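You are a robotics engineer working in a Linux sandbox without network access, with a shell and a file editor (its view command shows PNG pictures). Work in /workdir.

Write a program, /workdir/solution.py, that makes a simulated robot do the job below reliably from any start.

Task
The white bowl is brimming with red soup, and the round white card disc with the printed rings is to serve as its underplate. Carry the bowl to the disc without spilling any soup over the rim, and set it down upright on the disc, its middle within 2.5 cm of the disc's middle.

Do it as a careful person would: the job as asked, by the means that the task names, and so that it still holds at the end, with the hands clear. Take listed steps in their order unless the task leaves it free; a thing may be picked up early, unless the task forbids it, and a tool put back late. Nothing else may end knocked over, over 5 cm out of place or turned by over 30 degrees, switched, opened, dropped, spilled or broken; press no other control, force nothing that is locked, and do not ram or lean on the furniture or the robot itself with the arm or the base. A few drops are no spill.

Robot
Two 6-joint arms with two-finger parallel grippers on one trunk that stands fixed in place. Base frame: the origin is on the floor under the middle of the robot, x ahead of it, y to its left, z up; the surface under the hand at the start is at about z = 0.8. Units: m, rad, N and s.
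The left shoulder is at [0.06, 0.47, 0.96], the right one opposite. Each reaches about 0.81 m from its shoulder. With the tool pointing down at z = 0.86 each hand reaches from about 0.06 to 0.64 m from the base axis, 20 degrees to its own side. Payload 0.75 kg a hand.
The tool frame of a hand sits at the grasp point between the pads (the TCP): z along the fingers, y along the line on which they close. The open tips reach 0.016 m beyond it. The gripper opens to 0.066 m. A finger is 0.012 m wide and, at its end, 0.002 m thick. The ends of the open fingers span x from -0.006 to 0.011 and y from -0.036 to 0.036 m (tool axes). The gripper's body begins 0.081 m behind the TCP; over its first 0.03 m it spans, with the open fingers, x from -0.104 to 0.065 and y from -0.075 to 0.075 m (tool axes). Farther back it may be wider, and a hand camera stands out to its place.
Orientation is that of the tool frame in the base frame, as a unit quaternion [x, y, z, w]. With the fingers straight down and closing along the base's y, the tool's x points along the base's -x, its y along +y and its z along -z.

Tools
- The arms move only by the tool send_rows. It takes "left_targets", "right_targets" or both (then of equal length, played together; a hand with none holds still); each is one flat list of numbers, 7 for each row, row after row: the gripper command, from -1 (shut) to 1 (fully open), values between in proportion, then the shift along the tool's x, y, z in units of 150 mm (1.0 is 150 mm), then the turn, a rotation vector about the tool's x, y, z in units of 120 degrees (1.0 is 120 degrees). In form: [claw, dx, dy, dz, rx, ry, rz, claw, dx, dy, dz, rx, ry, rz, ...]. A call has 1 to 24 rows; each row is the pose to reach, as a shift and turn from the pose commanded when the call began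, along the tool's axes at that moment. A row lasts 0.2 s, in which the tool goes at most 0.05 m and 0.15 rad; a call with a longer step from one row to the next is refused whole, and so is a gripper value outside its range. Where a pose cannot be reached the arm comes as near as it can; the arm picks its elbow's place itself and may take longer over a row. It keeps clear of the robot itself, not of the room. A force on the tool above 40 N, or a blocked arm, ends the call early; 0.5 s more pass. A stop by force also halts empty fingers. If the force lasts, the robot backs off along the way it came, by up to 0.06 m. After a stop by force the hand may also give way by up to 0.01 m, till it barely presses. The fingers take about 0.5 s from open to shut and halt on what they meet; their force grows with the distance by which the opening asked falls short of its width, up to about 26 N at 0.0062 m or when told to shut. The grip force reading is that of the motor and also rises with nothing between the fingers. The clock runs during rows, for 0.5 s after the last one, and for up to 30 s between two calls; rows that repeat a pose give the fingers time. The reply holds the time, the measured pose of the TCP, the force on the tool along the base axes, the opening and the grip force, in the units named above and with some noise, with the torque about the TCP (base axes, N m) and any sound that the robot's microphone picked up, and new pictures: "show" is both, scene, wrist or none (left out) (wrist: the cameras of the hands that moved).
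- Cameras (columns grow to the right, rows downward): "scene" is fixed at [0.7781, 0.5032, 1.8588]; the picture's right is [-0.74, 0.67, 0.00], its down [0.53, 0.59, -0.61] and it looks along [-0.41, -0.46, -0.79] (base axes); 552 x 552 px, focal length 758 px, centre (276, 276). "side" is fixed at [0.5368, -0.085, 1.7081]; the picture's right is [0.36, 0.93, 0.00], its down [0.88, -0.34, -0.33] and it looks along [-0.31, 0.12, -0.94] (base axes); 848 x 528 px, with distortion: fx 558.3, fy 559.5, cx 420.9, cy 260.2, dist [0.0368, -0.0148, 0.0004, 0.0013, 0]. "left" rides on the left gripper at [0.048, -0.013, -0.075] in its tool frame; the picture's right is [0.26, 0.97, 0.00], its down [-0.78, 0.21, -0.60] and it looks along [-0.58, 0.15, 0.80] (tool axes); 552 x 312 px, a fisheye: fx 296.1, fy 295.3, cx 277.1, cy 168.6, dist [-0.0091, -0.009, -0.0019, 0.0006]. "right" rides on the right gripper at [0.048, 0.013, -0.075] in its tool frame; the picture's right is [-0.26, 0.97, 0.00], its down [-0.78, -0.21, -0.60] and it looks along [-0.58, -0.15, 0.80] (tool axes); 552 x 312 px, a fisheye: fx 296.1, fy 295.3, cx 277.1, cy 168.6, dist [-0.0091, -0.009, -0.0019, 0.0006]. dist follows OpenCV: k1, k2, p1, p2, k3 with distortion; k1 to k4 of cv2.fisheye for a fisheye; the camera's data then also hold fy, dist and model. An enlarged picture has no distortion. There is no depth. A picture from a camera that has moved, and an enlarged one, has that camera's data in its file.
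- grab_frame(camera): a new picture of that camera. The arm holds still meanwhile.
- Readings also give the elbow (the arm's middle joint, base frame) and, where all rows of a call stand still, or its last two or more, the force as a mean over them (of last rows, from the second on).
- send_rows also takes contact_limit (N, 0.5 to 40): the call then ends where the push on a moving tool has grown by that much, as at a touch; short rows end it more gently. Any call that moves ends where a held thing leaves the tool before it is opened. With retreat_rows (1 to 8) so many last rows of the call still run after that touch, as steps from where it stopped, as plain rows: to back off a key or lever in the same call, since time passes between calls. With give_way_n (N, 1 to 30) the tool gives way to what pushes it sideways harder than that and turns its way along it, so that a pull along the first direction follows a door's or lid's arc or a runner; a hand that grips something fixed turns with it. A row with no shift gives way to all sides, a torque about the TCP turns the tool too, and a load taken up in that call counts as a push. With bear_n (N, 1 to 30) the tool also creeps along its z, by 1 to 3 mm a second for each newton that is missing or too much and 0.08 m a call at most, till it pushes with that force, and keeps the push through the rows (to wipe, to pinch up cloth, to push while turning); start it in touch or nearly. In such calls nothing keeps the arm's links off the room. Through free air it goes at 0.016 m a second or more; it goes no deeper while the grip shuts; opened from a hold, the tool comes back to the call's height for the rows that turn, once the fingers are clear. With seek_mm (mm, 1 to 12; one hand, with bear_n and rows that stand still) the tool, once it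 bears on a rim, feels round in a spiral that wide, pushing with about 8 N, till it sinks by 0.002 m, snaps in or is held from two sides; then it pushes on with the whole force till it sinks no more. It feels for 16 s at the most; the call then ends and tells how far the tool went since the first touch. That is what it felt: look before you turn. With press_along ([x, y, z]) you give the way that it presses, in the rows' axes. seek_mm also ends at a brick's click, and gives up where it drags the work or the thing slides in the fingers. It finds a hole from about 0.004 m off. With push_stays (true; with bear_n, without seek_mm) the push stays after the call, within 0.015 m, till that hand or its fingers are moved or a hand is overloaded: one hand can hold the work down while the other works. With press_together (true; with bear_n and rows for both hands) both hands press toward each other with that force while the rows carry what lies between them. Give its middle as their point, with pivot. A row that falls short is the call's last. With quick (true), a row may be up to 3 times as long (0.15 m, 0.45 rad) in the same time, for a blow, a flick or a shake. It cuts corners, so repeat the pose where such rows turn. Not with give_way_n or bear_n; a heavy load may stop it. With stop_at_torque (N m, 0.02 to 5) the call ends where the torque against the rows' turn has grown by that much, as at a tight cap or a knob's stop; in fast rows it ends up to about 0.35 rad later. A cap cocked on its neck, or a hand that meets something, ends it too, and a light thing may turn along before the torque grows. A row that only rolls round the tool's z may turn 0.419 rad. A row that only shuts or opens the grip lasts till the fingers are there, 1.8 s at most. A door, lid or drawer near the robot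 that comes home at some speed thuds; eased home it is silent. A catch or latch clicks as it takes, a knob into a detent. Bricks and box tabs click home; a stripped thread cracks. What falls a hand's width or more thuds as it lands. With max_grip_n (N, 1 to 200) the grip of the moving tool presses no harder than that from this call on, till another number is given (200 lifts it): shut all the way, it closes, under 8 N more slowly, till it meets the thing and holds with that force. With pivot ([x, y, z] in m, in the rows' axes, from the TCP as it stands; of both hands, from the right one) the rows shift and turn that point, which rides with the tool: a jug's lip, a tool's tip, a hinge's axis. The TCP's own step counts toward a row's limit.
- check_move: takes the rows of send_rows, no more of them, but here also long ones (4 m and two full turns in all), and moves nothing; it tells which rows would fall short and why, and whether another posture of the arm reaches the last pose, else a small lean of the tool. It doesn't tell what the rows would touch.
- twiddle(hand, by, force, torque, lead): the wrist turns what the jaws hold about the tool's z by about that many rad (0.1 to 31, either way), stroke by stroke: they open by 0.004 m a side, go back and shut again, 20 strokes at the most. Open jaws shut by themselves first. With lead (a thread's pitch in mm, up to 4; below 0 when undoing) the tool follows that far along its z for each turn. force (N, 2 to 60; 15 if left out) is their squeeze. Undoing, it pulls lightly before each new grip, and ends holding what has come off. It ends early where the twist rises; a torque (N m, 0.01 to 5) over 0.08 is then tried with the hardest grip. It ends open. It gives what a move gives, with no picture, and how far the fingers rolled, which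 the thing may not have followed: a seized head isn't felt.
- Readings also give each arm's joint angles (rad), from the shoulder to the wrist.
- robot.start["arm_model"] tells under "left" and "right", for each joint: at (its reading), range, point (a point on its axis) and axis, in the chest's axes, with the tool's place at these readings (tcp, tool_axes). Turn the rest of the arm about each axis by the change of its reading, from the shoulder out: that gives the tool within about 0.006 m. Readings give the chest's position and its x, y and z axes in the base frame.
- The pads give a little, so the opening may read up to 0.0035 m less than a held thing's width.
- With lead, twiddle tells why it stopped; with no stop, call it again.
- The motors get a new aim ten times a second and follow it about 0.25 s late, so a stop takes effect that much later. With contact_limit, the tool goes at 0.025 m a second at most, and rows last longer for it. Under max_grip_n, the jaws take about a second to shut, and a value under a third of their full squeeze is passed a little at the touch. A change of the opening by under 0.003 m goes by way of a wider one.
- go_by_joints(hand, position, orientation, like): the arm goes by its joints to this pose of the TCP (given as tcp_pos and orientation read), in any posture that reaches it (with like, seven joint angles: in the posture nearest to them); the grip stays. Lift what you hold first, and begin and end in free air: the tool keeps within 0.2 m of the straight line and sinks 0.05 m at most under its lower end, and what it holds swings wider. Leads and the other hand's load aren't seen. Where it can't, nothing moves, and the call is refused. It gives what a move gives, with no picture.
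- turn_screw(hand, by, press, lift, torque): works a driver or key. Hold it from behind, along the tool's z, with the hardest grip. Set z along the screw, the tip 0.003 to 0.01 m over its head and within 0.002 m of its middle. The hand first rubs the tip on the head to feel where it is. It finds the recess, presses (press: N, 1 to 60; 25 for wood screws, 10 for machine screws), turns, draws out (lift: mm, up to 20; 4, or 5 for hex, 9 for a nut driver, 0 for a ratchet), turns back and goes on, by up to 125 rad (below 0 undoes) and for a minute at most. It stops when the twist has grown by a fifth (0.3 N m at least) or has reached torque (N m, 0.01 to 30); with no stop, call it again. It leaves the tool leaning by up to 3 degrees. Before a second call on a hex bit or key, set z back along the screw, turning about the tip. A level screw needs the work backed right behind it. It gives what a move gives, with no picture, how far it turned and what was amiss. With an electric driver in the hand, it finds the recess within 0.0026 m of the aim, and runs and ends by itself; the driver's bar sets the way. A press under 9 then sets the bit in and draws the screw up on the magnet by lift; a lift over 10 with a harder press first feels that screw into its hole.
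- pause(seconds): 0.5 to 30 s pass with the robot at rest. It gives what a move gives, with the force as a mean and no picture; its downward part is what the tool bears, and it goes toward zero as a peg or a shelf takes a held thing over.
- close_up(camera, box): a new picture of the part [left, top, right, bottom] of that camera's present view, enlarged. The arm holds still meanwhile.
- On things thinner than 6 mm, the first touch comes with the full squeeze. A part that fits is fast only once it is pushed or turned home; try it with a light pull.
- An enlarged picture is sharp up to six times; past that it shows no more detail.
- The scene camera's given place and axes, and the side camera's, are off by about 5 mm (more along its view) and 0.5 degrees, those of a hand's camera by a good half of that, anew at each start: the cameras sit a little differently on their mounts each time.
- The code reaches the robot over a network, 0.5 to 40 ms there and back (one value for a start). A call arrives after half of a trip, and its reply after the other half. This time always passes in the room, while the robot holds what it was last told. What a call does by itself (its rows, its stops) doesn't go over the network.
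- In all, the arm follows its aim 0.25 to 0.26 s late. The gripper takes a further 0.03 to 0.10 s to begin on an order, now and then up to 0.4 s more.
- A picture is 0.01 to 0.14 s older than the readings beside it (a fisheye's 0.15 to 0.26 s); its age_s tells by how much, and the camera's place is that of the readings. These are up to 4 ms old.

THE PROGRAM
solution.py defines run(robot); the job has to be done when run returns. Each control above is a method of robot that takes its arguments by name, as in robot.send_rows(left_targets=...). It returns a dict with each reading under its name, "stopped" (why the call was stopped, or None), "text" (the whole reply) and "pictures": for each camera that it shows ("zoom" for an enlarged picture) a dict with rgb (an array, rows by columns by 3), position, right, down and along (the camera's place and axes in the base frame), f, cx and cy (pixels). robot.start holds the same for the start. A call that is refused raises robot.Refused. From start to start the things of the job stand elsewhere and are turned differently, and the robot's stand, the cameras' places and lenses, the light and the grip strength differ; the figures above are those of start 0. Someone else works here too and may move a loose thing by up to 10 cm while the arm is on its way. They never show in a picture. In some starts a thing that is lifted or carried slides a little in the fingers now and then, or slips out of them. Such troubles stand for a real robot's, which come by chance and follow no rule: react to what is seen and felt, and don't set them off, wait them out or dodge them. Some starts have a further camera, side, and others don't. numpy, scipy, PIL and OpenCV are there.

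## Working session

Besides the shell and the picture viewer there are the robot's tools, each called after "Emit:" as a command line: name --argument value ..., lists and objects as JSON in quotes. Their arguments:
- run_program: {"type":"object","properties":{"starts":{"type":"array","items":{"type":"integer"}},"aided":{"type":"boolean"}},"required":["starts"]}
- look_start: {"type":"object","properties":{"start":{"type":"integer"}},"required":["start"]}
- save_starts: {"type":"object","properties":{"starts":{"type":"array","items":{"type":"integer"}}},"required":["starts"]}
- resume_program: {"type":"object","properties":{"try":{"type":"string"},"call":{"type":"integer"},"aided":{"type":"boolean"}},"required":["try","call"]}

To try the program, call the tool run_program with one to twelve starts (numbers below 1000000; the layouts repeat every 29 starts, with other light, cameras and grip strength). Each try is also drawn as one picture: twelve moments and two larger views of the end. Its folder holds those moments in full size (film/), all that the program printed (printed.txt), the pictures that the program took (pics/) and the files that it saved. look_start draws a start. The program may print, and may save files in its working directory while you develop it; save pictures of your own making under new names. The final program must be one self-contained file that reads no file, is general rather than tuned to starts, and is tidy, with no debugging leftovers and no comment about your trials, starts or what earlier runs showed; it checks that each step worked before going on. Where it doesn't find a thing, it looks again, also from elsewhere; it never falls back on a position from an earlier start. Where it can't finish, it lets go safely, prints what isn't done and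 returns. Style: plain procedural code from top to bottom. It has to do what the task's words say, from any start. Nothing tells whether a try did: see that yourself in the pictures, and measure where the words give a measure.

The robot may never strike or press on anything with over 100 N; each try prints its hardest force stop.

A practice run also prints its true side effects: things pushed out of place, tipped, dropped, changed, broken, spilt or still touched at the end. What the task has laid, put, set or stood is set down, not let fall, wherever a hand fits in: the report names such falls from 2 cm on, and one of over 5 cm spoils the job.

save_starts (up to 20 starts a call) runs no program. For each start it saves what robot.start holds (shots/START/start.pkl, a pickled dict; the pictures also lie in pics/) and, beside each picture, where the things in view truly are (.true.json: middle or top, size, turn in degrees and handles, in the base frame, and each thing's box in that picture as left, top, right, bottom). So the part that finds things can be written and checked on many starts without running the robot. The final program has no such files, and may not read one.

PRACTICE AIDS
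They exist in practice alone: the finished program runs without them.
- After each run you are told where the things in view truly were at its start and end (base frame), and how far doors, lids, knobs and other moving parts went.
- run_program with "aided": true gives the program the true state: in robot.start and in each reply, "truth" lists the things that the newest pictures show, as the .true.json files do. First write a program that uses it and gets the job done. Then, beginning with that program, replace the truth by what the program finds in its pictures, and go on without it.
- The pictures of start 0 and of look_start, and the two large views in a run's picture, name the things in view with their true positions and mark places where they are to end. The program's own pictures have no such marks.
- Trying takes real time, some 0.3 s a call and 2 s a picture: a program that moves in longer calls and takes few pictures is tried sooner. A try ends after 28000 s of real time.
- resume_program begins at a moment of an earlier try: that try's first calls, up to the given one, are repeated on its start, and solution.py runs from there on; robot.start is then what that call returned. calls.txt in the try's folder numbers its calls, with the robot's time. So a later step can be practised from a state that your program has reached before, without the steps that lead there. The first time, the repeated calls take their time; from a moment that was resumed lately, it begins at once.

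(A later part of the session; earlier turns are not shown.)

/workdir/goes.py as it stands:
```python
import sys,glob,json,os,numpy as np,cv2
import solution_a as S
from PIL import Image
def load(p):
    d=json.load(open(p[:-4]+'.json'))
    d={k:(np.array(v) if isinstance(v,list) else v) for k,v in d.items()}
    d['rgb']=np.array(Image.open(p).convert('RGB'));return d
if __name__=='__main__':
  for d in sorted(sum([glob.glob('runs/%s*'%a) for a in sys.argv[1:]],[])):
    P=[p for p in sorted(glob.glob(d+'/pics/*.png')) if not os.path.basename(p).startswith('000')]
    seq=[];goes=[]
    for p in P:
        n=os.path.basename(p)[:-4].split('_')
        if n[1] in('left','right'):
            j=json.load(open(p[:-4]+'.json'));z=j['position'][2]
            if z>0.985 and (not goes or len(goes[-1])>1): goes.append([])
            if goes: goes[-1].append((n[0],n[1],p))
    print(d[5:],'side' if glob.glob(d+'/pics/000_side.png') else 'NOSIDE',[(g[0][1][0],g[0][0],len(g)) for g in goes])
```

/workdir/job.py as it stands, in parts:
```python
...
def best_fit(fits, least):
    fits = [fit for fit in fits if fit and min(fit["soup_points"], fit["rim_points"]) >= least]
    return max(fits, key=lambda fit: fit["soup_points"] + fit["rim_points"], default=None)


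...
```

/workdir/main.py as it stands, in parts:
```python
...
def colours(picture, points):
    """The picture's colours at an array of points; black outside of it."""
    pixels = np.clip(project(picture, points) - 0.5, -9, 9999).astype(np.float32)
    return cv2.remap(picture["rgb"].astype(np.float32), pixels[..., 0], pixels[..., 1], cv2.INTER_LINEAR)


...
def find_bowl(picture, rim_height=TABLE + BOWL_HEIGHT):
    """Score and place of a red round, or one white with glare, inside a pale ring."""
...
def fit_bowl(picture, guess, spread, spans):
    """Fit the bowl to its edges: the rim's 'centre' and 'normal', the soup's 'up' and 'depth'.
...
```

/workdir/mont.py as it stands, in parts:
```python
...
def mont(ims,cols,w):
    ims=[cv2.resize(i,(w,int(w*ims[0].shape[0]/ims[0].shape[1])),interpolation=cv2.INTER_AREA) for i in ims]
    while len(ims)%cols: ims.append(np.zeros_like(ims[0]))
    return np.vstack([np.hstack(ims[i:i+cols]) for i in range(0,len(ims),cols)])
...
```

Emit:
run_program --starts '[138,139,140,141,142,143,144,145,146,147,336,166]'

```text
start 138: the program ran to its end; ended at 182 s after 161 calls; force stops 0; side effects: none; picture: runs/046_start138/film.png
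truly, at the start (base frame, m): bead bowl middle [0.486, -0.106, 0.826], turned 80.0 degrees; braiding disc middle [0.549, 0.052, 0.801], turned 150.0 degrees; gift box lid middle [0.595, 0.355, 0.824], turned -86.0 degrees; gift box middle [0.595, 0.355, 0.815], turned -86.0 degrees; steel bench block middle [0.595, -0.47, 0.81], turned -85.0 degrees; crimp bead packet middle [0.745, -0.046, 0.802], turned -90.0 degrees; eye pin bag middle [0.767, -0.108, 0.801], turned -90.0 degrees; dip dish middle [0.705, 0.3, 0.815], turned -90.0 degrees
truly, at the end (base frame, m): bead bowl middle [0.551, 0.052, 0.827], turned 106.0 degrees; braiding disc middle [0.552, 0.05, 0.801], turned 150.0 degrees; spray bottle middle [0.355, 0.625, 0.935], turned 180.0 degrees; chasing hammer middle [0.323, -0.697, 0.812], turned 88.0 degrees; sponge middle [0.465, 0.625, 0.816]; order card middle [0.435, -0.635, 0.8], turned -87.0 degrees; gift box lid middle [0.595, 0.355, 0.824], turned -86.0 degrees; steel bench block middle [0.595, -0.47, 0.81], turned -85.0 degrees; gift box middle [0.595, 0.355, 0.815], turned -86.0 degrees; silver bangle middle [0.595, 0.53, 0.804], turned -90.0 degrees; rubber stamp middle [0.59, -0.58, 0.839], turned -10.0 degrees; measuring jug middle [0.385, 0.77, 0.872], turned 110.0 degrees
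truly, parts that move: eye pin bag zip turns from 0 (shut) to 80 (open) degrees: -0 at the start, -0 to -0 on the way, -0 at the end; dark bracelet last link turns from 0 (shut) to 100 (open) degrees: -0 at the start, -0 to -0 on the way, -0 at the end; green bag zip turns from 0 (shut) to 80 (open) degrees: -0 at the start, -0 to -0 on the way, -0 at the end; earring hook turns from 0 (shut) to 80 (open) degrees: 0 at the start, 0 to 0 on the way, 0 at the end; dark bracelet tenth link turns from 0 (shut) to 100 (open) degrees: -0 at the start, -0 to -0 on the way, -0 at the end; tweezer leg turns from 0 (shut) to 8 (open) degrees: -0 at the start, -0 to -0 on the way, -0 at the end
The bowl stands on the disc, about 2 mm from its middle.

start 139: the program ran to its end; ended at 185 s after 164 calls; force stops 0; side effects: none; picture: runs/046_start139/film.png
truly, at the start (base frame, m): bead bowl middle [0.519, -0.19, 0.826], turned 30.0 degrees; braiding disc middle [0.552, 0.047, 0.801], turned -83.0 degrees; gift box lid middle [0.595, 0.305, 0.824], turned -86.0 degrees; gift box middle [0.595, 0.305, 0.815], turned -86.0 degrees
truly, at the end (base frame, m): bead bowl middle [0.556, 0.045, 0.827], turned 57.0 degrees; braiding disc middle [0.555, 0.044, 0.801], turned -83.0 degrees; chasing hammer middle [0.323, -0.747, 0.812], turned 88.0 degrees; gift box lid middle [0.595, 0.305, 0.824], turned -86.0 degrees; steel bench block middle [0.595, -0.52, 0.81], turned -85.0 degrees; gift box middle [0.595, 0.305, 0.815], turned -86.0 degrees; order card middle [0.435, -0.685, 0.8], turned -87.0 degrees
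truly, parts that move: eye pin bag zip turns from 0 (shut) to 80 (open) degrees: -0 at the start, -0 to -0 on the way, -0 at the end; dark bracelet last link turns from 0 (shut) to 100 (open) degrees: -0 at the start, -0 to -0 on the way, -0 at the end; green bag zip turns from 0 (shut) to 80 (open) degrees: -0 at the start, -0 to -0 on the way, -0 at the end; earring hook turns from 0 (shut) to 80 (open) degrees: 0 at the start, 0 to 0 on the way, 0 at the end; dark bracelet tenth link turns from 0 (shut) to 100 (open) degrees: -0 at the start, -0 to -0 on the way, -0 at the end; tweezer leg turns from 0 (shut) to 8 (open) degrees: -0 at the start, -0 to -0 on the way, -0 at the end; head pin bag zip turns from 0 (shut) to 80 (open) degrees: -0 at the start, -0 to -0 on the way, -0 at the end
The bowl stands on the disc, about 4 mm from its middle.

start 140: the program ran to its end; ended at 96 s after 86 calls; force stops 0; side effects: none; picture: runs/046_start140/film.png
truly, at the start (base frame, m): bead bowl middle [0.435, 0.026, 0.826], turned -68.0 degrees; braiding disc middle [0.546, 0.17, 0.801], turned 36.0 degrees; gift box lid middle [0.545, 0.405, 0.824], turned -86.0 degrees; gift box middle [0.545, 0.405, 0.815], turned -86.0 degrees; spray bottle trigger middle [0.342, 0.675, 1.025], turned to -0.0 degrees (shut 0.0, open 20.0); dip dish middle [0.655, 0.35, 0.815], turned -90.0 degrees; copper wire reel middle [0.64, 0.435, 0.81], turned -90.0 degrees; resin pendant middle [0.613, 0.523, 0.803], turned -30.0 degrees; silver bangle middle [0.545, 0.58, 0.804], turned -90.0 degrees; spray bottle middle [0.305, 0.675, 0.935], turned -180.0 degrees; crimp bead packet middle [0.695, 0.004, 0.802], turned -90.0 degrees; silver ring middle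 [0.615, 0.58, 0.803], turned -90.0 degrees; eye pin bag middle [0.718, -0.058, 0.801], turned -90.0 degrees; tweezers middle [0.712, 0.207, 0.803], turned -90.0 degrees; sponge middle [0.415, 0.675, 0.816]; tweezer leg middle [0.723, 0.209, 0.803], turned to -0.0 degrees (shut 0.0, open 8.0)
truly, at the end (base frame, m): bead bowl middle [0.546, 0.169, 0.827], turned -47.0 degrees; braiding disc middle [0.547, 0.17, 0.801], turned 36.0 degrees; chasing hammer middle [0.273, -0.647, 0.812], turned 88.0 degrees; order card middle [0.385, -0.585, 0.8], turned -87.0 degrees; gift box lid middle [0.545, 0.405, 0.824], turned -86.0 degrees; rubber stamp middle [0.54, -0.53, 0.839], turned -10.0 degrees; gift box middle [0.545, 0.405, 0.815], turned -86.0 degrees; steel bench block middle [0.545, -0.42, 0.81], turned -85.0 degrees; sponge middle [0.415, 0.675, 0.816]; silver bangle middle [0.545, 0.58, 0.804], turned -90.0 degrees; copper blank middle [0.615, -0.425, 0.801], turned -90.0 degrees; resin pendant middle [0.613, 0.523, 0.803], turned -30.0 degrees; copper wire reel middle [0.64, 0.435, 0.81], turned -90.0 degrees; dip dish middle [0.655, 0.35, 0.815], turned -90.0 degrees; silver ring middle [0.615, 0.58, 0.803], turned -90.0 degrees
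truly, parts that move: spray bottle trigger turns from 0 (shut) to 20 (open) degrees: -0 at the start, -0 to -0 on the way, -0 at the end; tweezer leg turns from 0 (shut) to 8 (open) degrees: -0 at the start, -0 to -0 on the way, -0 at the end; earring hook turns from 0 (shut) to 80 (open) degrees: 0 at the start, 0 to 0 on the way, 0 at the end; dark bracelet last link turns from 0 (shut) to 100 (open) degrees: -0 at the start, -0 to -0 on the way, -0 at the end; eye pin bag zip turns from 0 (shut) to 80 (open) degrees: -0 at the start, -0 to -0 on the way, -0 at the end; head pin bag zip turns from 0 (shut) to 80 (open) degrees: -0 at the start, -0 to -0 on the way, -0 at the end; amber bracelet first link turns from 0 (shut) to 100 (open) degrees: -0 at the start, -0 to -0 on the way, -0 at the end
The bowl stands on the disc, about 1 mm from its middle.

start 141: the program ran to its end; ended at 187 s after 177 calls; force stops 0; side effects: none; picture: runs/046_start141/film.png
truly, at the start (base frame, m): bead bowl middle [0.362, -0.146, 0.826], turned 56.0 degrees; braiding disc middle [0.477, 0.107, 0.801], turned 50.0 degrees; gift box lid middle [0.545, 0.355, 0.824], turned -86.0 degrees; gift box middle [0.545, 0.355, 0.815], turned -86.0 degrees; dip dish middle [0.655, 0.3, 0.815], turned -90.0 degrees; crimp tube packet middle [0.703, 0.032, 0.804], turned -90.0 degrees
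truly, at the end (base frame, m): bead bowl middle [0.477, 0.105, 0.827], turned 80.0 degrees; braiding disc middle [0.478, 0.106, 0.801], turned 50.0 degrees; gift box lid middle [0.545, 0.355, 0.824], turned -86.0 degrees; chasing hammer middle [0.273, -0.697, 0.812], turned 88.0 degrees; gift box middle [0.545, 0.355, 0.815], turned -86.0 degrees; steel bench block middle [0.545, -0.47, 0.81], turned -85.0 degrees; order card middle [0.385, -0.635, 0.8], turned -87.0 degrees; silver bangle middle [0.545, 0.53, 0.804], turned -90.0 degrees; rubber stamp middle [0.54, -0.58, 0.839], turned -10.0 degrees; copper blank middle [0.615, -0.475, 0.801], turned -90.0 degrees; silver ring middle [0.615, 0.53, 0.803], turned -90.0 degrees; copper wire reel middle [0.64, 0.385, 0.81], turned -90.0 degrees
truly, parts that move: eye pin bag zip turns from 0 (shut) to 80 (open) degrees: -0 at the start, -0 to -0 on the way, -0 at the end; dark bracelet last link turns from 0 (shut) to 100 (open) degrees: -0 at the start, -0 to -0 on the way, -0 at the end; earring hook turns from 0 (shut) to 80 (open) degrees: 0 at the start, 0 to 0 on the way, 0 at the end; tweezer leg turns from 0 (shut) to 8 (open) degrees: -0 at the start, -0 to -0 on the way, -0 at the end; head pin bag zip turns from 0 (shut) to 80 (open) degrees: -0 at the start, -0 to -0 on the way, -0 at the end
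The bowl stands on the disc, about 5 mm from its middle.

start 142: the program ran to its end; ended at 184 s after 166 calls; force stops 0; side effects: none; picture: runs/046_start142/film.png
truly, at the start (base frame, m): bead bowl middle [0.297, -0.178, 0.826], turned -27.0 degrees; braiding disc middle [0.446, 0.168, 0.801], turned 12.0 degrees; gift box lid middle [0.545, 0.405, 0.824], turned -86.0 degrees; gift box middle [0.545, 0.405, 0.815], turned -86.0 degrees; dip dish middle [0.655, 0.35, 0.815], turned -90.0 degrees; tweezers middle [0.712, 0.207, 0.803], turned -90.0 degrees; copper wire reel middle [0.64, 0.435, 0.81], turned -90.0 degrees; crimp tube packet middle [0.703, 0.082, 0.804], turned -90.0 degrees; tweezer leg middle [0.723, 0.209, 0.803], turned to -0.0 degrees (shut 0.0, open 8.0); head pin bag middle [0.731, 0.155, 0.803], turned -90.0 degrees; steel bench block middle [0.545, -0.42, 0.81], turned -85.0 degrees; crimp bead packet middle [0.695, 0.004, 0.802], turned -90.0 degrees
truly, at the end (base frame, m): bead bowl middle [0.453, 0.17, 0.827], turned 3.0 degrees; braiding disc middle [0.45, 0.166, 0.801], turned 13.0 degrees; spray bottle trigger middle [0.342, 0.675, 1.025], turned to -0.0 degrees (shut 0.0, open 20.0); spray bottle middle [0.305, 0.675, 0.935], turned 180.0 degrees; chasing hammer middle [0.273, -0.647, 0.812], turned 88.0 degrees; gift box lid middle [0.545, 0.405, 0.824], turned -86.0 degrees; order card middle [0.385, -0.585, 0.8], turned -87.0 degrees; gift box middle [0.545, 0.405, 0.815], turned -86.0 degrees; rubber stamp middle [0.54, -0.53, 0.839], turned -10.0 degrees; steel bench block middle [0.545, -0.42, 0.81], turned -85.0 degrees; sponge middle [0.415, 0.675, 0.816]; silver bangle middle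 [0.545, 0.58, 0.804], turned -90.0 degrees; copper blank middle [0.615, -0.425, 0.801], turned -90.0 degrees; resin pendant middle [0.613, 0.523, 0.803], turned -30.0 degrees; copper wire reel middle [0.64, 0.435, 0.81], turned -90.0 degrees; silver ring middle [0.615, 0.58, 0.803], turned -90.0 degrees
truly, parts that move: tweezer leg turns from 0 (shut) to 8 (open) degrees: -0 at the start, -0 to -0 on the way, -0 at the end; spray bottle trigger turns from 0 (shut) to 20 (open) degrees: -0 at the start, -0 to -0 on the way, -0 at the end; dark bracelet last link turns from 0 (shut) to 100 (open) degrees: -0 at the start, -0 to -0 on the way, -0 at the end; head pin bag zip turns from 0 (shut) to 80 (open) degrees: -0 at the start, -0 to -0 on the way, -0 at the end
The bowl stands on the disc, about 4 mm from its middle.

start 143: the program ran to its end; ended at 102 s after 96 calls; force stops 0; side effects: none; picture: runs/046_start143/film.png
truly, at the start (base frame, m): bead bowl middle [0.334, -0.144, 0.826], turned -156.0 degrees; braiding disc middle [0.483, 0.045, 0.801], turned 130.0 degrees; gift box lid middle [0.545, 0.255, 0.824], turned -86.0 degrees; gift box middle [0.545, 0.255, 0.815], turned -86.0 degrees; spray bottle trigger middle [0.342, 0.525, 1.025], turned to -0.0 degrees (shut 0.0, open 20.0)
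truly, at the end (base frame, m): bead bowl middle [0.483, 0.047, 0.827], turned -153.0 degrees; braiding disc middle [0.484, 0.046, 0.801], turned 130.0 degrees; spray bottle trigger middle [0.342, 0.525, 1.025], turned to -0.0 degrees (shut 0.0, open 20.0); spray bottle middle [0.305, 0.525, 0.935], turned 180.0 degrees; sponge middle [0.415, 0.525, 0.816]; measuring jug middle [0.335, 0.67, 0.872], turned 110.0 degrees; silver bangle middle [0.545, 0.43, 0.804], turned -90.0 degrees; gift box lid middle [0.545, 0.255, 0.824], turned -86.0 degrees; steel bench block middle [0.545, -0.57, 0.81], turned -85.0 degrees; gift box middle [0.545, 0.255, 0.815], turned -86.0 degrees; resin pendant middle [0.613, 0.373, 0.803], turned -30.0 degrees; silver ring middle [0.615, 0.43, 0.803], turned -90.0 degrees; chasing hammer middle [0.273, -0.797, 0.812], turned 88.0 degrees; order card middle [0.385, -0.735, 0.8], turned -87.0 degrees; copper blank middle [0.615, -0.575, 0.801], turned -90.0 degrees
truly, parts that move: spray bottle trigger turns from 0 (shut) to 20 (open) degrees: -0 at the start, -0 to -0 on the way, -0 at the end; eye pin bag zip turns from 0 (shut) to 80 (open) degrees: -0 at the start, -0 to -0 on the way, -0 at the end; dark bracelet last link turns from 0 (shut) to 100 (open) degrees: -0 at the start, -0 to -0 on the way, -0 at the end; tweezer leg turns from 0 (shut) to 8 (open) degrees: -0 at the start, -0 to -0 on the way, -0 at the end; head pin bag zip turns from 0 (shut) to 80 (open) degrees: -0 at the start, -0 to -0 on the way, -0 at the end
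The bowl stands on the disc, about 2 mm from its middle.

start 144: the program ran to its end; ended at 107 s after 98 calls; force stops 0; side effects: spilled 12 ml or g; spilled 12 ml, and the words allow no drop; something was spilt; picture: runs/046_start144/film.png
truly, at the start (base frame, m): bead bowl middle [0.45, -0.068, 0.826], turned 19.0 degrees; braiding disc middle [0.502, 0.102, 0.801], turned 65.0 degrees; gift box lid middle [0.545, 0.305, 0.824], turned -86.0 degrees; gift box middle [0.545, 0.305, 0.815], turned -86.0 degrees; dip dish middle [0.655, 0.25, 0.815], turned -90.0 degrees; copper wire reel middle [0.64, 0.335, 0.81], turned -90.0 degrees; tweezers middle [0.712, 0.107, 0.803], turned -90.0 degrees; crimp bead packet middle [0.695, -0.096, 0.802], turned -90.0 degrees; tweezer leg middle [0.723, 0.109, 0.803], turned to -0.0 degrees (shut 0.0, open 8.0); crimp tube packet middle [0.703, -0.018, 0.804], turned -90.0 degrees; head pin bag middle [0.731, 0.055, 0.803], turned -90.0 degrees
truly, at the end (base frame, m): bead bowl middle [0.509, 0.096, 0.827], turned 42.0 degrees; braiding disc middle [0.509, 0.097, 0.801], turned 65.0 degrees; spray bottle middle [0.305, 0.575, 0.935], turned 180.0 degrees; sponge middle [0.415, 0.575, 0.816]; gift box lid middle [0.545, 0.305, 0.824], turned -86.0 degrees; measuring jug middle [0.335, 0.72, 0.872], turned 110.0 degrees; silver bangle middle [0.545, 0.48, 0.804], turned -90.0 degrees; steel bench block middle [0.545, -0.52, 0.81], turned -85.0 degrees; gift box middle [0.545, 0.305, 0.815], turned -86.0 degrees; chasing hammer middle [0.273, -0.747, 0.812], turned 88.0 degrees; order card middle [0.385, -0.685, 0.8], turned -87.0 degrees; rubber stamp middle [0.54, -0.63, 0.839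], turned -10.0 degrees; resin pendant middle [0.613, 0.423, 0.803], turned -30.0 degrees; silver ring middle [0.615, 0.48, 0.803], turned -90.0 degrees; copper blank middle [0.615, -0.525, 0.801], turned -90.0 degrees; copper wire reel middle [0.64, 0.335, 0.81], turned -90.0 degrees
truly, parts that move: tweezer leg turns from 0 (shut) to 8 (open) degrees: -0 at the start, -0 to -0 on the way, -0 at the end; dark bracelet last link turns from 0 (shut) to 100 (open) degrees: -0 at the start, -0 to -0 on the way, -0 at the end; head pin bag zip turns from 0 (shut) to 80 (open) degrees: -0 at the start, -0 to -0 on the way, -0 at the end; eye pin bag zip turns from 0 (shut) to 80 (open) degrees: -0 at the start, -0 to -0 on the way, -0 at the end; amber bracelet first link turns from 0 (shut) to 100 (open) degrees: -0 at the start, -0 to -0 on the way, -0 at the end
The bowl stands on the disc, about 8 mm from its middle.

start 145: the program ran to its end; ended at 185 s after 160 calls; force stops 0; side effects: spilled 3 ml, and the words allow no drop; something was spilt; picture: runs/046_start145/film.png
truly, at the start (base frame, m): bead bowl middle [0.27, -0.028, 0.826], turned 170.0 degrees; braiding disc middle [0.518, 0.04, 0.801], turned 155.0 degrees; gift box lid middle [0.545, 0.355, 0.824], turned -86.0 degrees; gift box middle [0.545, 0.355, 0.815], turned -86.0 degrees; dip dish middle [0.655, 0.3, 0.815], turned -90.0 degrees
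truly, at the end (base frame, m): bead bowl middle [0.52, 0.04, 0.827], turned -160.0 degrees; braiding disc middle [0.521, 0.038, 0.801], turned 155.0 degrees; spray bottle trigger middle [0.342, 0.625, 1.025], turned to -0.0 degrees (shut 0.0, open 20.0); spray bottle middle [0.305, 0.625, 0.935], turned -180.0 degrees; gift box lid middle [0.545, 0.355, 0.824], turned -86.0 degrees; sponge middle [0.415, 0.625, 0.816]; chasing hammer middle [0.273, -0.697, 0.812], turned 88.0 degrees; steel bench block middle [0.545, -0.47, 0.81], turned -85.0 degrees; gift box middle [0.545, 0.355, 0.815], turned -86.0 degrees; order card middle [0.385, -0.635, 0.8], turned -87.0 degrees; rubber stamp middle [0.54, -0.58, 0.839], turned -10.0 degrees; silver bangle middle [0.545, 0.53, 0.804], turned -90.0 degrees; measuring jug middle [0.335, 0.77, 0.872], turned 110.0 degrees; resin pendant middle [0.613, 0.473, 0.803], turned -30.0 degrees; copper blank middle [0.615, -0.475, 0.801], turned -90.0 degrees; copper wire reel middle [0.64, 0.385, 0.81], turned -90.0 degrees
truly, parts that move: spray bottle trigger turns from 0 (shut) to 20 (open) degrees: -0 at the start, -0 to -0 on the way, -0 at the end; tweezer leg turns from 0 (shut) to 8 (open) degrees: -0 at the start, -0 to -0 on the way, -0 at the end; head pin bag zip turns from 0 (shut) to 80 (open) degrees: -0 at the start, -0 to -0 on the way, -0 at the end; dark bracelet last link turns from 0 (shut) to 100 (open) degrees: -0 at the start, -0 to -0 on the way, -0 at the end
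The bowl stands on the disc, about 2 mm from its middle.

start 146: the program ran to its end; ended at 201 s after 186 calls; force stops 0; side effects: none; picture: runs/046_start146/film.png
truly, at the start (base frame, m): bead bowl middle [0.402, -0.252, 0.826], turned -108.0 degrees; braiding disc middle [0.446, 0.139, 0.801], turned 28.0 degrees; gift box lid middle [0.545, 0.305, 0.824], turned -86.0 degrees; gift box middle [0.545, 0.305, 0.815], turned -86.0 degrees; dip dish middle [0.655, 0.25, 0.815], turned -90.0 degrees; crimp tube packet middle [0.703, -0.018, 0.804], turned -90.0 degrees; tweezers middle [0.712, 0.107, 0.803], turned -90.0 degrees; head pin bag middle [0.731, 0.055, 0.803], turned -90.0 degrees; tweezer leg middle [0.723, 0.109, 0.803], turned to -0.0 degrees (shut 0.0, open 8.0); crimp bead packet middle [0.695, -0.096, 0.802], turned -90.0 degrees; steel bench block middle [0.545, -0.52, 0.81], turned -85.0 degrees; copper wire reel middle [0.64, 0.335, 0.81], turned -90.0 degrees; drop earring middle [0.72, -0.071, 0.806], turned -90.0 degrees
truly, at the end (base frame, m): bead bowl middle [0.502, 0.178, 0.827], turned -71.0 degrees; braiding disc middle [0.503, 0.177, 0.801], turned 26.0 degrees; spray bottle trigger middle [0.342, 0.575, 1.025], turned to -0.0 degrees (shut 0.0, open 20.0); spray bottle middle [0.305, 0.575, 0.935], turned 180.0 degrees; sponge middle [0.415, 0.575, 0.816]; gift box lid middle [0.545, 0.305, 0.824], turned -86.0 degrees; silver bangle middle [0.545, 0.48, 0.804], turned -90.0 degrees; measuring jug middle [0.335, 0.72, 0.872], turned 110.0 degrees; gift box middle [0.545, 0.305, 0.815], turned -86.0 degrees; steel bench block middle [0.545, -0.52, 0.81], turned -85.0 degrees; chasing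 hammer middle [0.273, -0.747, 0.812], turned 88.0 degrees; order card middle [0.385, -0.685, 0.8], turned -87.0 degrees; rubber stamp middle [0.54, -0.63, 0.839], turned -10.0 degrees; copper blank middle [0.615, -0.525, 0.801], turned -90.0 degrees; copper wire reel middle [0.64, 0.335, 0.81], turned -90.0 degrees
truly, parts that move: tweezer leg turns from 0 (shut) to 8 (open) degrees: -0 at the start, -0 to -0 on the way, -0 at the end; spray bottle trigger turns from 0 (shut) to 20 (open) degrees: -0 at the start, -0 to -0 on the way, -0 at the end; eye pin bag zip turns from 0 (shut) to 80 (open) degrees: -0 at the start, -0 to -0 on the way, -0 at the end; dark bracelet last link turns from 0 (shut) to 100 (open) degrees: -0 at the start, -0 to -0 on the way, -0 at the end; earring hook turns from 0 (shut) to 80 (open) degrees: 0 at the start, 0 to 0 on the way, 0 at the end; head pin bag zip turns from 0 (shut) to 80 (open) degrees: -0 at the start, -0 to -0 on the way, -0 at the end; amber bracelet first link turns from 0 (shut) to 100 (open) degrees: -0 at the start, -0 to -0 on the way, -0 at the end
The bowl stands on the disc, about 4 mm from its middle.

start 147: the program ran to its end; ended at 96 s after 87 calls; force stops 0; side effects: none; picture: runs/046_start147/film.png
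truly, at the start (base frame, m): bead bowl middle [0.386, 0.08, 0.826], turned 91.0 degrees; braiding disc middle [0.507, 0.208, 0.801], turned 88.0 degrees; gift box lid middle [0.545, 0.405, 0.824], turned -86.0 degrees; spray bottle trigger middle [0.342, 0.675, 1.025], turned to -0.0 degrees (shut 0.0, open 20.0); gift box middle [0.545, 0.405, 0.815], turned -86.0 degrees; spray bottle middle [0.305, 0.675, 0.935], turned 180.0 degrees; silver bangle middle [0.545, 0.58, 0.804], turned -90.0 degrees; copper wire reel middle [0.64, 0.435, 0.81], turned -90.0 degrees; sponge middle [0.415, 0.675, 0.816]; resin pendant middle [0.613, 0.523, 0.803], turned -30.0 degrees; dip dish middle [0.655, 0.35, 0.815], turned -90.0 degrees; silver ring middle [0.615, 0.58, 0.803], turned -90.0 degrees; crimp bead packet middle [0.695, 0.004, 0.802], turned -90.0 degrees; eye pin bag middle [0.718, -0.058, 0.801], turned -90.0 degrees; crimp tube packet middle [0.703, 0.082, 0.804], turned -90.0 degrees; drop earring middle [0.72, 0.029, 0.806], turned -90.0 degrees
truly, at the end (base frame, m): bead bowl middle [0.512, 0.208, 0.827], turned 117.0 degrees; braiding disc middle [0.509, 0.207, 0.801], turned 88.0 degrees; spray bottle trigger middle [0.342, 0.675, 1.025], turned to -0.0 degrees (shut 0.0, open 20.0); spray bottle middle [0.305, 0.675, 0.935], turned 180.0 degrees; chasing hammer middle [0.273, -0.647, 0.812], turned 88.0 degrees; order card middle [0.385, -0.585, 0.8], turned -87.0 degrees; gift box lid middle [0.545, 0.405, 0.824], turned -86.0 degrees; gift box middle [0.545, 0.405, 0.815], turned -86.0 degrees; rubber stamp middle [0.54, -0.53, 0.839], turned -10.0 degrees; steel bench block middle [0.545, -0.42, 0.81], turned -85.0 degrees; sponge middle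 [0.415, 0.675, 0.816]; silver bangle middle [0.545, 0.58, 0.804], turned -90.0 degrees; copper blank middle [0.615, -0.425, 0.801], turned -90.0 degrees; resin pendant middle [0.613, 0.523, 0.803], turned -30.0 degrees; copper wire reel middle [0.64, 0.435, 0.81], turned -90.0 degrees; silver ring middle [0.615, 0.58, 0.803], turned -90.0 degrees
truly, parts that move: spray bottle trigger turns from 0 (shut) to 20 (open) degrees: -0 at the start, -0 to -0 on the way, -0 at the end; tweezer leg turns from 0 (shut) to 8 (open) degrees: -0 at the start, -0 to -0 on the way, -0 at the end; head pin bag zip turns from 0 (shut) to 80 (open) degrees: -0 at the start, -0 to -0 on the way, -0 at the end
The bowl stands on the disc, about 3 mm from its middle.

start 336: the program ran to its end; ended at 200 s after 172 calls; force stops 0; side effects: none; picture: runs/046_start336/film.png
truly, at the start (base frame, m): bead bowl middle [0.518, -0.089, 0.826], turned -76.0 degrees; braiding disc middle [0.629, 0.045, 0.801], turned -89.0 degrees; gift box lid middle [0.595, 0.305, 0.824], turned -86.0 degrees; gift box middle [0.595, 0.305, 0.815], turned -86.0 degrees; dip dish middle [0.705, 0.25, 0.815], turned -90.0 degrees; copper wire reel middle [0.69, 0.335, 0.81], turned -90.0 degrees; spray bottle middle [0.355, 0.575, 0.935], turned 180.0 degrees; silver bangle middle [0.595, 0.48, 0.804], turned -90.0 degrees; resin pendant middle [0.663, 0.423, 0.803], turned -30.0 degrees; tweezers middle [0.762, 0.107, 0.803], turned -90.0 degrees; tweezer leg middle [0.773, 0.109, 0.803], turned to -0.0 degrees (shut 0.0, open 8.0); sponge middle [0.465, 0.575, 0.816]; head pin middle [0.763, 0.062, 0.803], turned -90.0 degrees
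truly, at the end (base frame, m): bead bowl middle [0.626, 0.047, 0.827], turned -48.0 degrees; braiding disc middle [0.63, 0.044, 0.801], turned -88.0 degrees; spray bottle middle [0.355, 0.575, 0.935], turned 180.0 degrees; sponge middle [0.465, 0.575, 0.816]; chasing hammer middle [0.323, -0.747, 0.812], turned 88.0 degrees; gift box lid middle [0.595, 0.305, 0.824], turned -86.0 degrees; silver bangle middle [0.595, 0.48, 0.804], turned -90.0 degrees; steel bench block middle [0.595, -0.52, 0.81], turned -85.0 degrees; gift box middle [0.595, 0.305, 0.815], turned -86.0 degrees; order card middle [0.435, -0.685, 0.8], turned -87.0 degrees; rubber stamp middle [0.59, -0.63, 0.839], turned -10.0 degrees; resin pendant middle [0.663, 0.423, 0.803], turned -30.0 degrees
truly, parts that move: tweezer leg turns from 0 (shut) to 8 (open) degrees: -0 at the start, -0 to -0 on the way, -0 at the end; dark bracelet last link turns from 0 (shut) to 100 (open) degrees: -0 at the start, -0 to -0 on the way, -0 at the end; dark bracelet eighth link turns from 0 (shut) to 100 (open) degrees: 0 at the start, 0 to 0 on the way, 0 at the end; eye pin bag zip turns from 0 (shut) to 80 (open) degrees: -0 at the start, -0 to -0 on the way, -0 at the end; dark bracelet tenth link turns from 0 (shut) to 100 (open) degrees: -0 at the start, -0 to -0 on the way, -0 at the end; earring hook turns from 0 (shut) to 80 (open) degrees: 0 at the start, 0 to 0 on the way, 0 at the end; head pin bag zip turns from 0 (shut) to 80 (open) degrees: -0 at the start, -0 to -0 on the way, -0 at the end; amber bracelet first link turns from 0 (shut) to 100 (open) degrees: -0 at the start, -0 to -0 on the way, -0 at the end
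The bowl stands on the disc, about 5 mm from its middle.

start 166: the program ran to its end; ended at 129 s after 112 calls; force stops 0; side effects: none; picture: runs/046_start166/film.png
truly, at the start (base frame, m): bead bowl middle [0.454, -0.054, 0.826], turned 1.0 degrees; braiding disc middle [0.648, 0.108, 0.801], turned -94.0 degrees; gift box lid middle [0.595, 0.355, 0.824], turned -86.0 degrees; gift box middle [0.595, 0.355, 0.815], turned -86.0 degrees
truly, at the end (base frame, m): bead bowl middle [0.653, 0.11, 0.827], turned 19.0 degrees; braiding disc middle [0.65, 0.107, 0.801], turned -94.0 degrees; spray bottle trigger middle [0.392, 0.625, 1.025], turned to -0.0 degrees (shut 0.0, open 20.0); spray bottle middle [0.355, 0.625, 0.935], turned 180.0 degrees; chasing hammer middle [0.323, -0.697, 0.812], turned 88.0 degrees; sponge middle [0.465, 0.625, 0.816]; order card middle [0.435, -0.635, 0.8], turned -87.0 degrees; gift box lid middle [0.595, 0.355, 0.824], turned -86.0 degrees; steel bench block middle [0.595, -0.47, 0.81], turned -85.0 degrees; gift box middle [0.595, 0.355, 0.815], turned -86.0 degrees; rubber stamp middle [0.59, -0.58, 0.839], turned -10.0 degrees; silver bangle middle [0.595, 0.53, 0.804], turned -90.0 degrees; measuring jug middle [0.385, 0.77, 0.872], turned 110.0 degrees
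truly, parts that move: spray bottle trigger turns from 0 (shut) to 20 (open) degrees: -0 at the start, -0 to -0 on the way, -0 at the end; tweezer leg turns from 0 (shut) to 8 (open) degrees: -0 at the start, -0 to -0 on the way, -0 at the end; earring hook turns from 0 (shut) to 80 (open) degrees: 0 at the start, 0 to 0 on the way, 0 at the end; head pin bag zip turns from 0 (shut) to 80 (open) degrees: -0 at the start, -0 to -0 on the way, -0 at the end; amber bracelet first link turns from 0 (shut) to 100 (open) degrees: -0 at the start, -0 to -0 on the way, -0 at the end
The bowl stands on the disc, about 3 mm from its middle.
```

```bash
cd /workdir && OMP_NUM_THREADS=1 python3 seat3.py 046_start144 046_start145 046_start146; cat mont.py | head -20
```

```text
046_start144 
   l010: -0 -0 -0 0 4 6 -1 3 11 3 9 7 9 9 9 10 10 10
046_start145 
   l009: 0 -1 -0 1 3 6 8 7 10 -1!9@062 -1 -1 -1 
   l087: 0 -1 -1 -1 -0 2 4 8 6 8 8 8 8 8 6 5 1 1 1
046_start146 
   r009: -0 0 3 6 8 6 9 3!5@057 7 6 8 6 8 4 1 0 0 
   l112: -0 -0 0 1 1 4 7 10 10 10 9 6 8 5 2 2 1
import pickle,sys,numpy as np,cv2
def mont(ims,cols,w):
    ims=[cv2.resize(i,(w,int(w*ims[0].shape[0]/ims[0].shape[1])),interpolation=cv2.INTER_AREA) for i in ims]
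    while len(ims)%cols: ims.append(np.zeros_like(ims[0]))
    return np.vstack([np.hstack(ims[i:i+cols]) for i in range(0,len(ims),cols)])
if __name__=='__main__':
    cam=sys.argv[1]; ss=range(int(sys.argv[2]),int(sys.argv[3]))
    ims=[]
    for s in ss:
        d=pickle.load(open(f'shots/{s}/start.pkl','rb'))
        im=d['pictures'][cam]['rgb'][:,:,::-1].copy()
        cv2.putText(im,str(s),(5,30),0,1,(0,255,255),2); ims.append(im)
    cv2.imwrite(f'v/m_{cam}.png',mont(ims,int(sys.argv[4]),int(sys.argv[5])))
```

```bash
cd /workdir && python3 - <<'E'
import glob,cv2,os,numpy as np
from mont import mont
ps=[p for p in sorted(glob.glob('runs/046_start144/pics/*_left.png'))][3:]
ims=[]
for p in ps:
    im=cv2.imread(p)[20:290,90:520].copy();cv2.putText(im,os.path.basename(p)[:3],(5,25),0,0.8,(0,255,255),2);ims.append(im)
cv2.imwrite('v/m.png',mont(ims,4,350));print(len(ims))
E
sed -n 20,92p runs/046_start144/calls.txt | awk '{printf "%s:%s%s ",$1,$2,substr($4,1,1)}'
```

```text
19
20:32.1s 21:33.0s 22:33.9s 23:34.9s 24:35.8s 25:36.7s 26:36.7g 27:38.7s 28:39.6s 29:39.6g 30:41.6s 31:42.5s 32:42.5g 33:44.5s 34:45.4s 35:45.4g 36:47.4s 37:48.3s 38:48.3g 39:48.4g 40:48.7g 41:51.7s 42:53.8s 43:54.7s 44:54.7g 45:56.7s 46:57.6s 47:57.6g 48:59.6s 49:60.5s 50:60.6g 51:60.6g 52:61.0g 53:63.8s 54:64.7s 55:64.7g 56:66.7s 57:67.6s 58:67.6g 59:67.7g 60:68.0g 61:70.8s 62:71.8s 63:71.8g 64:71.8g 65:72.1g 66:75.0s 67:75.9s 68:75.9g 69:76.0g 70:76.3g 71:79.2s 72:80.2s 73:80.2g 74:80.2g 75:80.5g 76:83.5s 77:84.4s 78:84.4g 79:84.5g 80:84.8g 81:87.2s 82:88.1s 83:88.1g 84:90.1s 85:91.0s 86:91.0g 87:93.0s 88:93.9s 89:94.0g 90:94.8s 91:95.5s 92:96.8s 
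```

View /workdir/v/m.png

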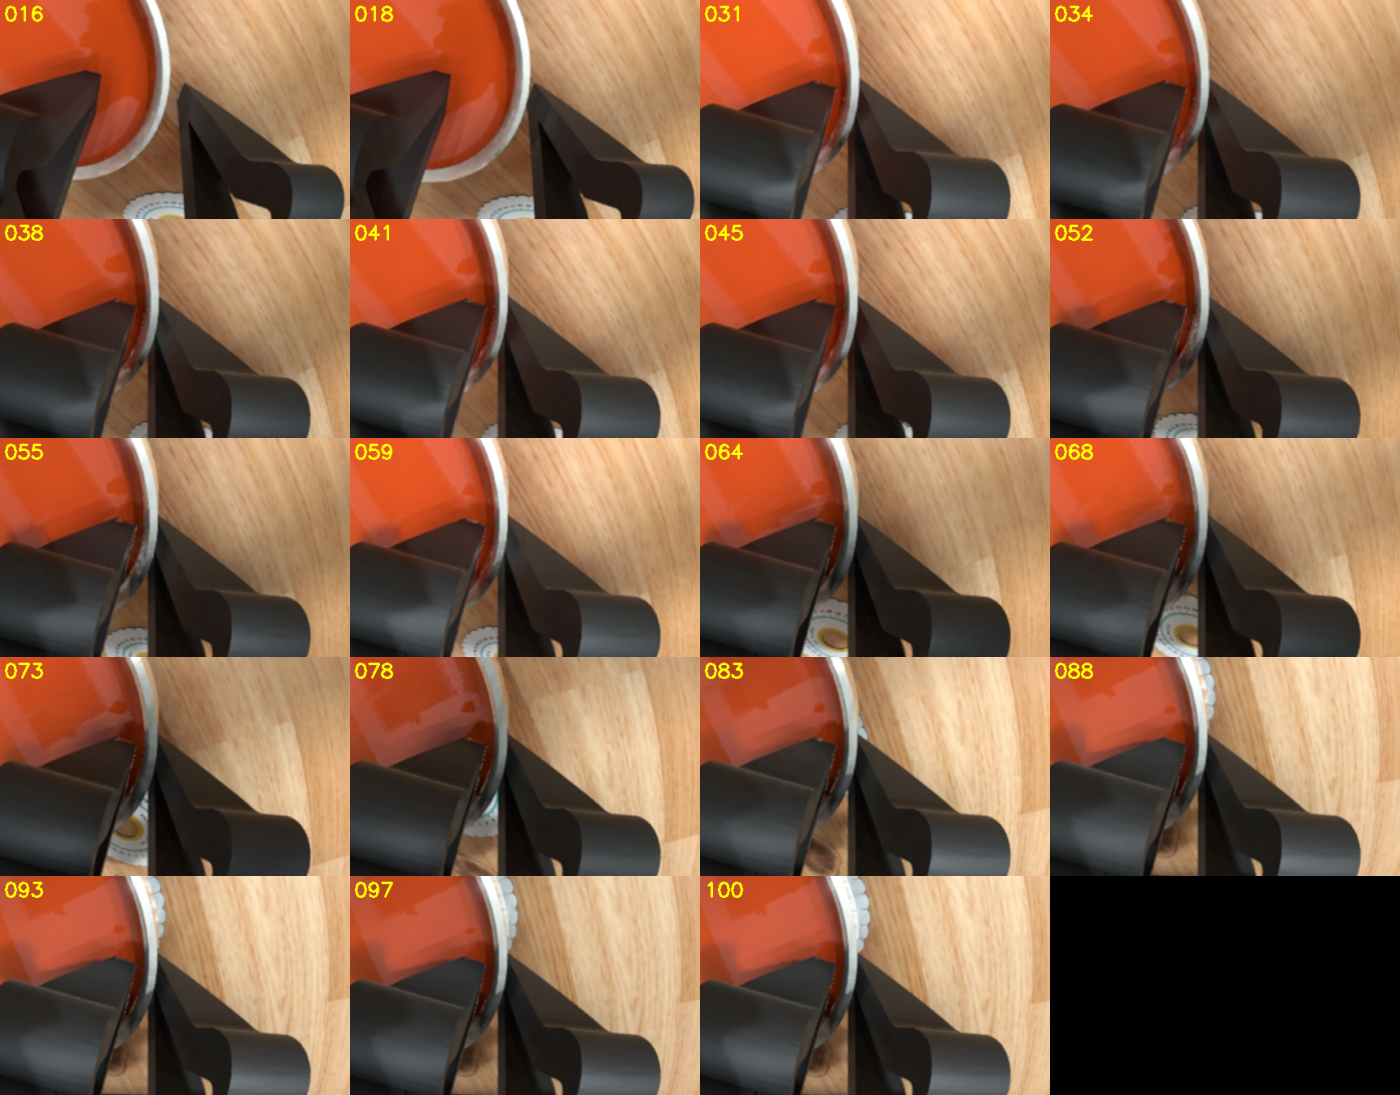

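```bash
cd /workdir && cat > seat4.py <<'E'
import sys,glob,os,numpy as np,final_d as S
from goes import load
d=glob.glob('runs/%s*'%sys.argv[1])[0];rel=None
for p in sorted(glob.glob(d+'/pics/*.png')):
    n=os.path.basename(p)[:-4].split('_')
    if n[0]=='000' or n[1] not in('left','right'): continue
    P=load(p);A=np.stack([P['right'],P['down'],P['along']],1)
    if P['position'][2]>0.985: rel=None;k=0;continue
    k+=1
    if rel is None or k<3:
        sc,c=S.find_bowl(P)
        if sc>0.3 or rel is None: last=c
        g={'centre':last,'normal':S.UP,'up':S.UP,'depth':S.SOUP_DEPTH};sp0=(0.02,0.05,0.01,2e-4)
        f=S.fit_bowl(P,g,sp0,(0.016,0.008,0.004,0.002))
    else:
        g={'centre':P['position']+A@rel[0],'normal':A@rel[1],'up':A@rel[2],'depth':rel[3]}
        f=S.best_fit([S.fit_bowl(P,g,sp,sn) for sp,sn in(((0.003,0.02,0.05,1e-5),(0.012,0.005,0.002)),((0.015,0.08,0.05,1e-5),(0.02,0.01,0.005,0.002)))],10)
    if not f: print(n[0],'?');continue
    last=f['centre'];rel=(A.T@(f['centre']-P['position']),A.T@f['normal'],A.T@f['up'],f['depth'])
    print(n[0],n[1][0],'n',f['soup_points'],f['rim_points'],'c',(f['centre']*1e3).round().astype(int),'seat',(rel[0]*1e3).round(1),'normal',np.degrees(f['normal'][:2]).round(1),'up',np.degrees(f['up'][:2]).round(1),'tilt',np.degrees((f['normal']-f['up'])[:2]).round(1),'d%.1f'%(f['depth']*1e3),'camz %.1f'%(P['position'][2]*1e3))
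E
python3 seat4.py 046_start144; python3 - <<'E'
import glob,cv2,os,numpy as np,final_d as S
from goes import load
from mont import mont
ims=[]
for p in sorted(glob.glob('runs/046_start144/pics/*_side.png'))[1:]:
    P=load(p);X=np.linspace(0.36,0.6,260);Y=np.linspace(-0.16,0.2,390)
    im=S.colours(P,np.stack(np.broadcast_arrays(X[:,None],Y[None,:],0.8),-1)).clip(0,255).astype(np.uint8)[:,:,::-1].copy()
    cv2.putText(im,os.path.basename(p)[:3],(5,25),0,0.8,(0,255,255),2);ims.append(im)
cv2.imwrite('v/m.png',mont(ims,4,330))
E
```

```text
012 l n 59 66 c [455 -62 851] seat [-55.6 -46.2 125.8] normal [3.2 1.3] up [3.4 1.2] tilt [-0.2  0. ] d5.7 camz 966.6
016 l n 56 55 c [457 -61 852] seat [-53.9 -18.7  81.1] normal [3.3 1.5] up [3.3 1.5] tilt [-0. -0.] d5.3 camz 923.5
018 l n 57 55 c [457 -61 852] seat [-50.7 -18.2  80.6] normal [3.4 1.5] up [3.4 1.5] tilt [-0. -0.] d5.3 camz 922.7
031 l n 36 42 c [462 -64 852] seat [-56.  -19.7  83.6] normal [3.  1.3] up [3.2 1.4] tilt [-0.2 -0.1] d5.3 camz 918.5
034 l n 35 44 c [461 -63 852] seat [-56.  -19.6  83.6] normal [3.2 1.2] up [3.3 1.4] tilt [-0.1 -0.2] d5.3 camz 918.6
038 l n 36 43 c [460 -61 852] seat [-56.1 -19.7  84.1] normal [3.5 0.7] up [3.2 1.6] tilt [ 0.3 -1. ] d5.3 camz 920.4
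041 l n 34 42 c [460 -65 856] seat [-56.3 -20.4  84.8] normal [4.  0.8] up [3.2 1.5] tilt [ 0.8 -0.6] d5.3 camz 924.5
045 l n 35 43 c [462 -65 858] seat [-56.2 -20.1  84.9] normal [3.9 1.2] up [3.3 1.7] tilt [ 0.5 -0.5] d5.3 camz 925.9
052 l n 36 46 c [464 -49 851] seat [-56.  -19.4  84.2] normal [3.1 1.6] up [3.8 1.3] tilt [-0.7  0.3] d5.3 camz 918.5
055 l n 39 41 c [463 -49 855] seat [-56.2 -20.1  84.7] normal [4.3 0.6] up [3.4 1.4] tilt [ 0.9 -0.7] d5.3 camz 924.4
059 l n 37 44 c [465 -53 863] seat [-56.1 -20.   84.6] normal [3.5 1.8] up [3.5 1.5] tilt [0.  0.3] d5.3 camz 930.4
064 l n 33 40 c [472 -17 855] seat [-56.2 -20.1  84.9] normal [3.9 1.5] up [3.3 1.6] tilt [ 0.7 -0.1] d5.3 camz 923.1
068 l n 34 40 c [475 -19 861] seat [-56.  -19.6  84.6] normal [3.9 1.9] up [3.6 1.7] tilt [0.3 0.1] d5.3 camz 928.7
073 l n 34 42 c [482  14 859] seat [-56.2 -20.2  84.9] normal [3.9 1.5] up [3.2 1.7] tilt [ 0.7 -0.1] d5.3 camz 927.6
078 l n 34 40 c [491  46 861] seat [-56.1 -20.1  84.8] normal [3.6 1.8] up [3.1 1.8] tilt [ 0.5 -0. ] d5.3 camz 928.8
083 l n 34 40 c [501  79 861] seat [-56.3 -20.3  85. ] normal [3.1 2. ] up [2.8 1.9] tilt [0.2 0. ] d5.3 camz 928.5
088 l n 34 40 c [510 111 861] seat [-56.3 -20.3  85. ] normal [2.9 2.3] up [2.8 2.1] tilt [0.2 0.2] d5.3 camz 928.6
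093 l n 34 40 c [510 111 861] seat [-56.3 -20.3  84.9] normal [3.  2.3] up [2.8 2. ] tilt [0.2 0.3] d5.3 camz 928.8
097 l n 34 37 c [512 111 862] seat [-56.4 -20.1  85.2] normal [2.7 2.7] up [2.7 2.1] tilt [-0.   0.5] d5.3 camz 929.1
100 l n 33 34 c [508 108 862] seat [-53.1 -22.6  82.6] normal [0.6 1.8] up [0.5 1. ] tilt [0.1 0.8] d5.3 camz 928.8
```

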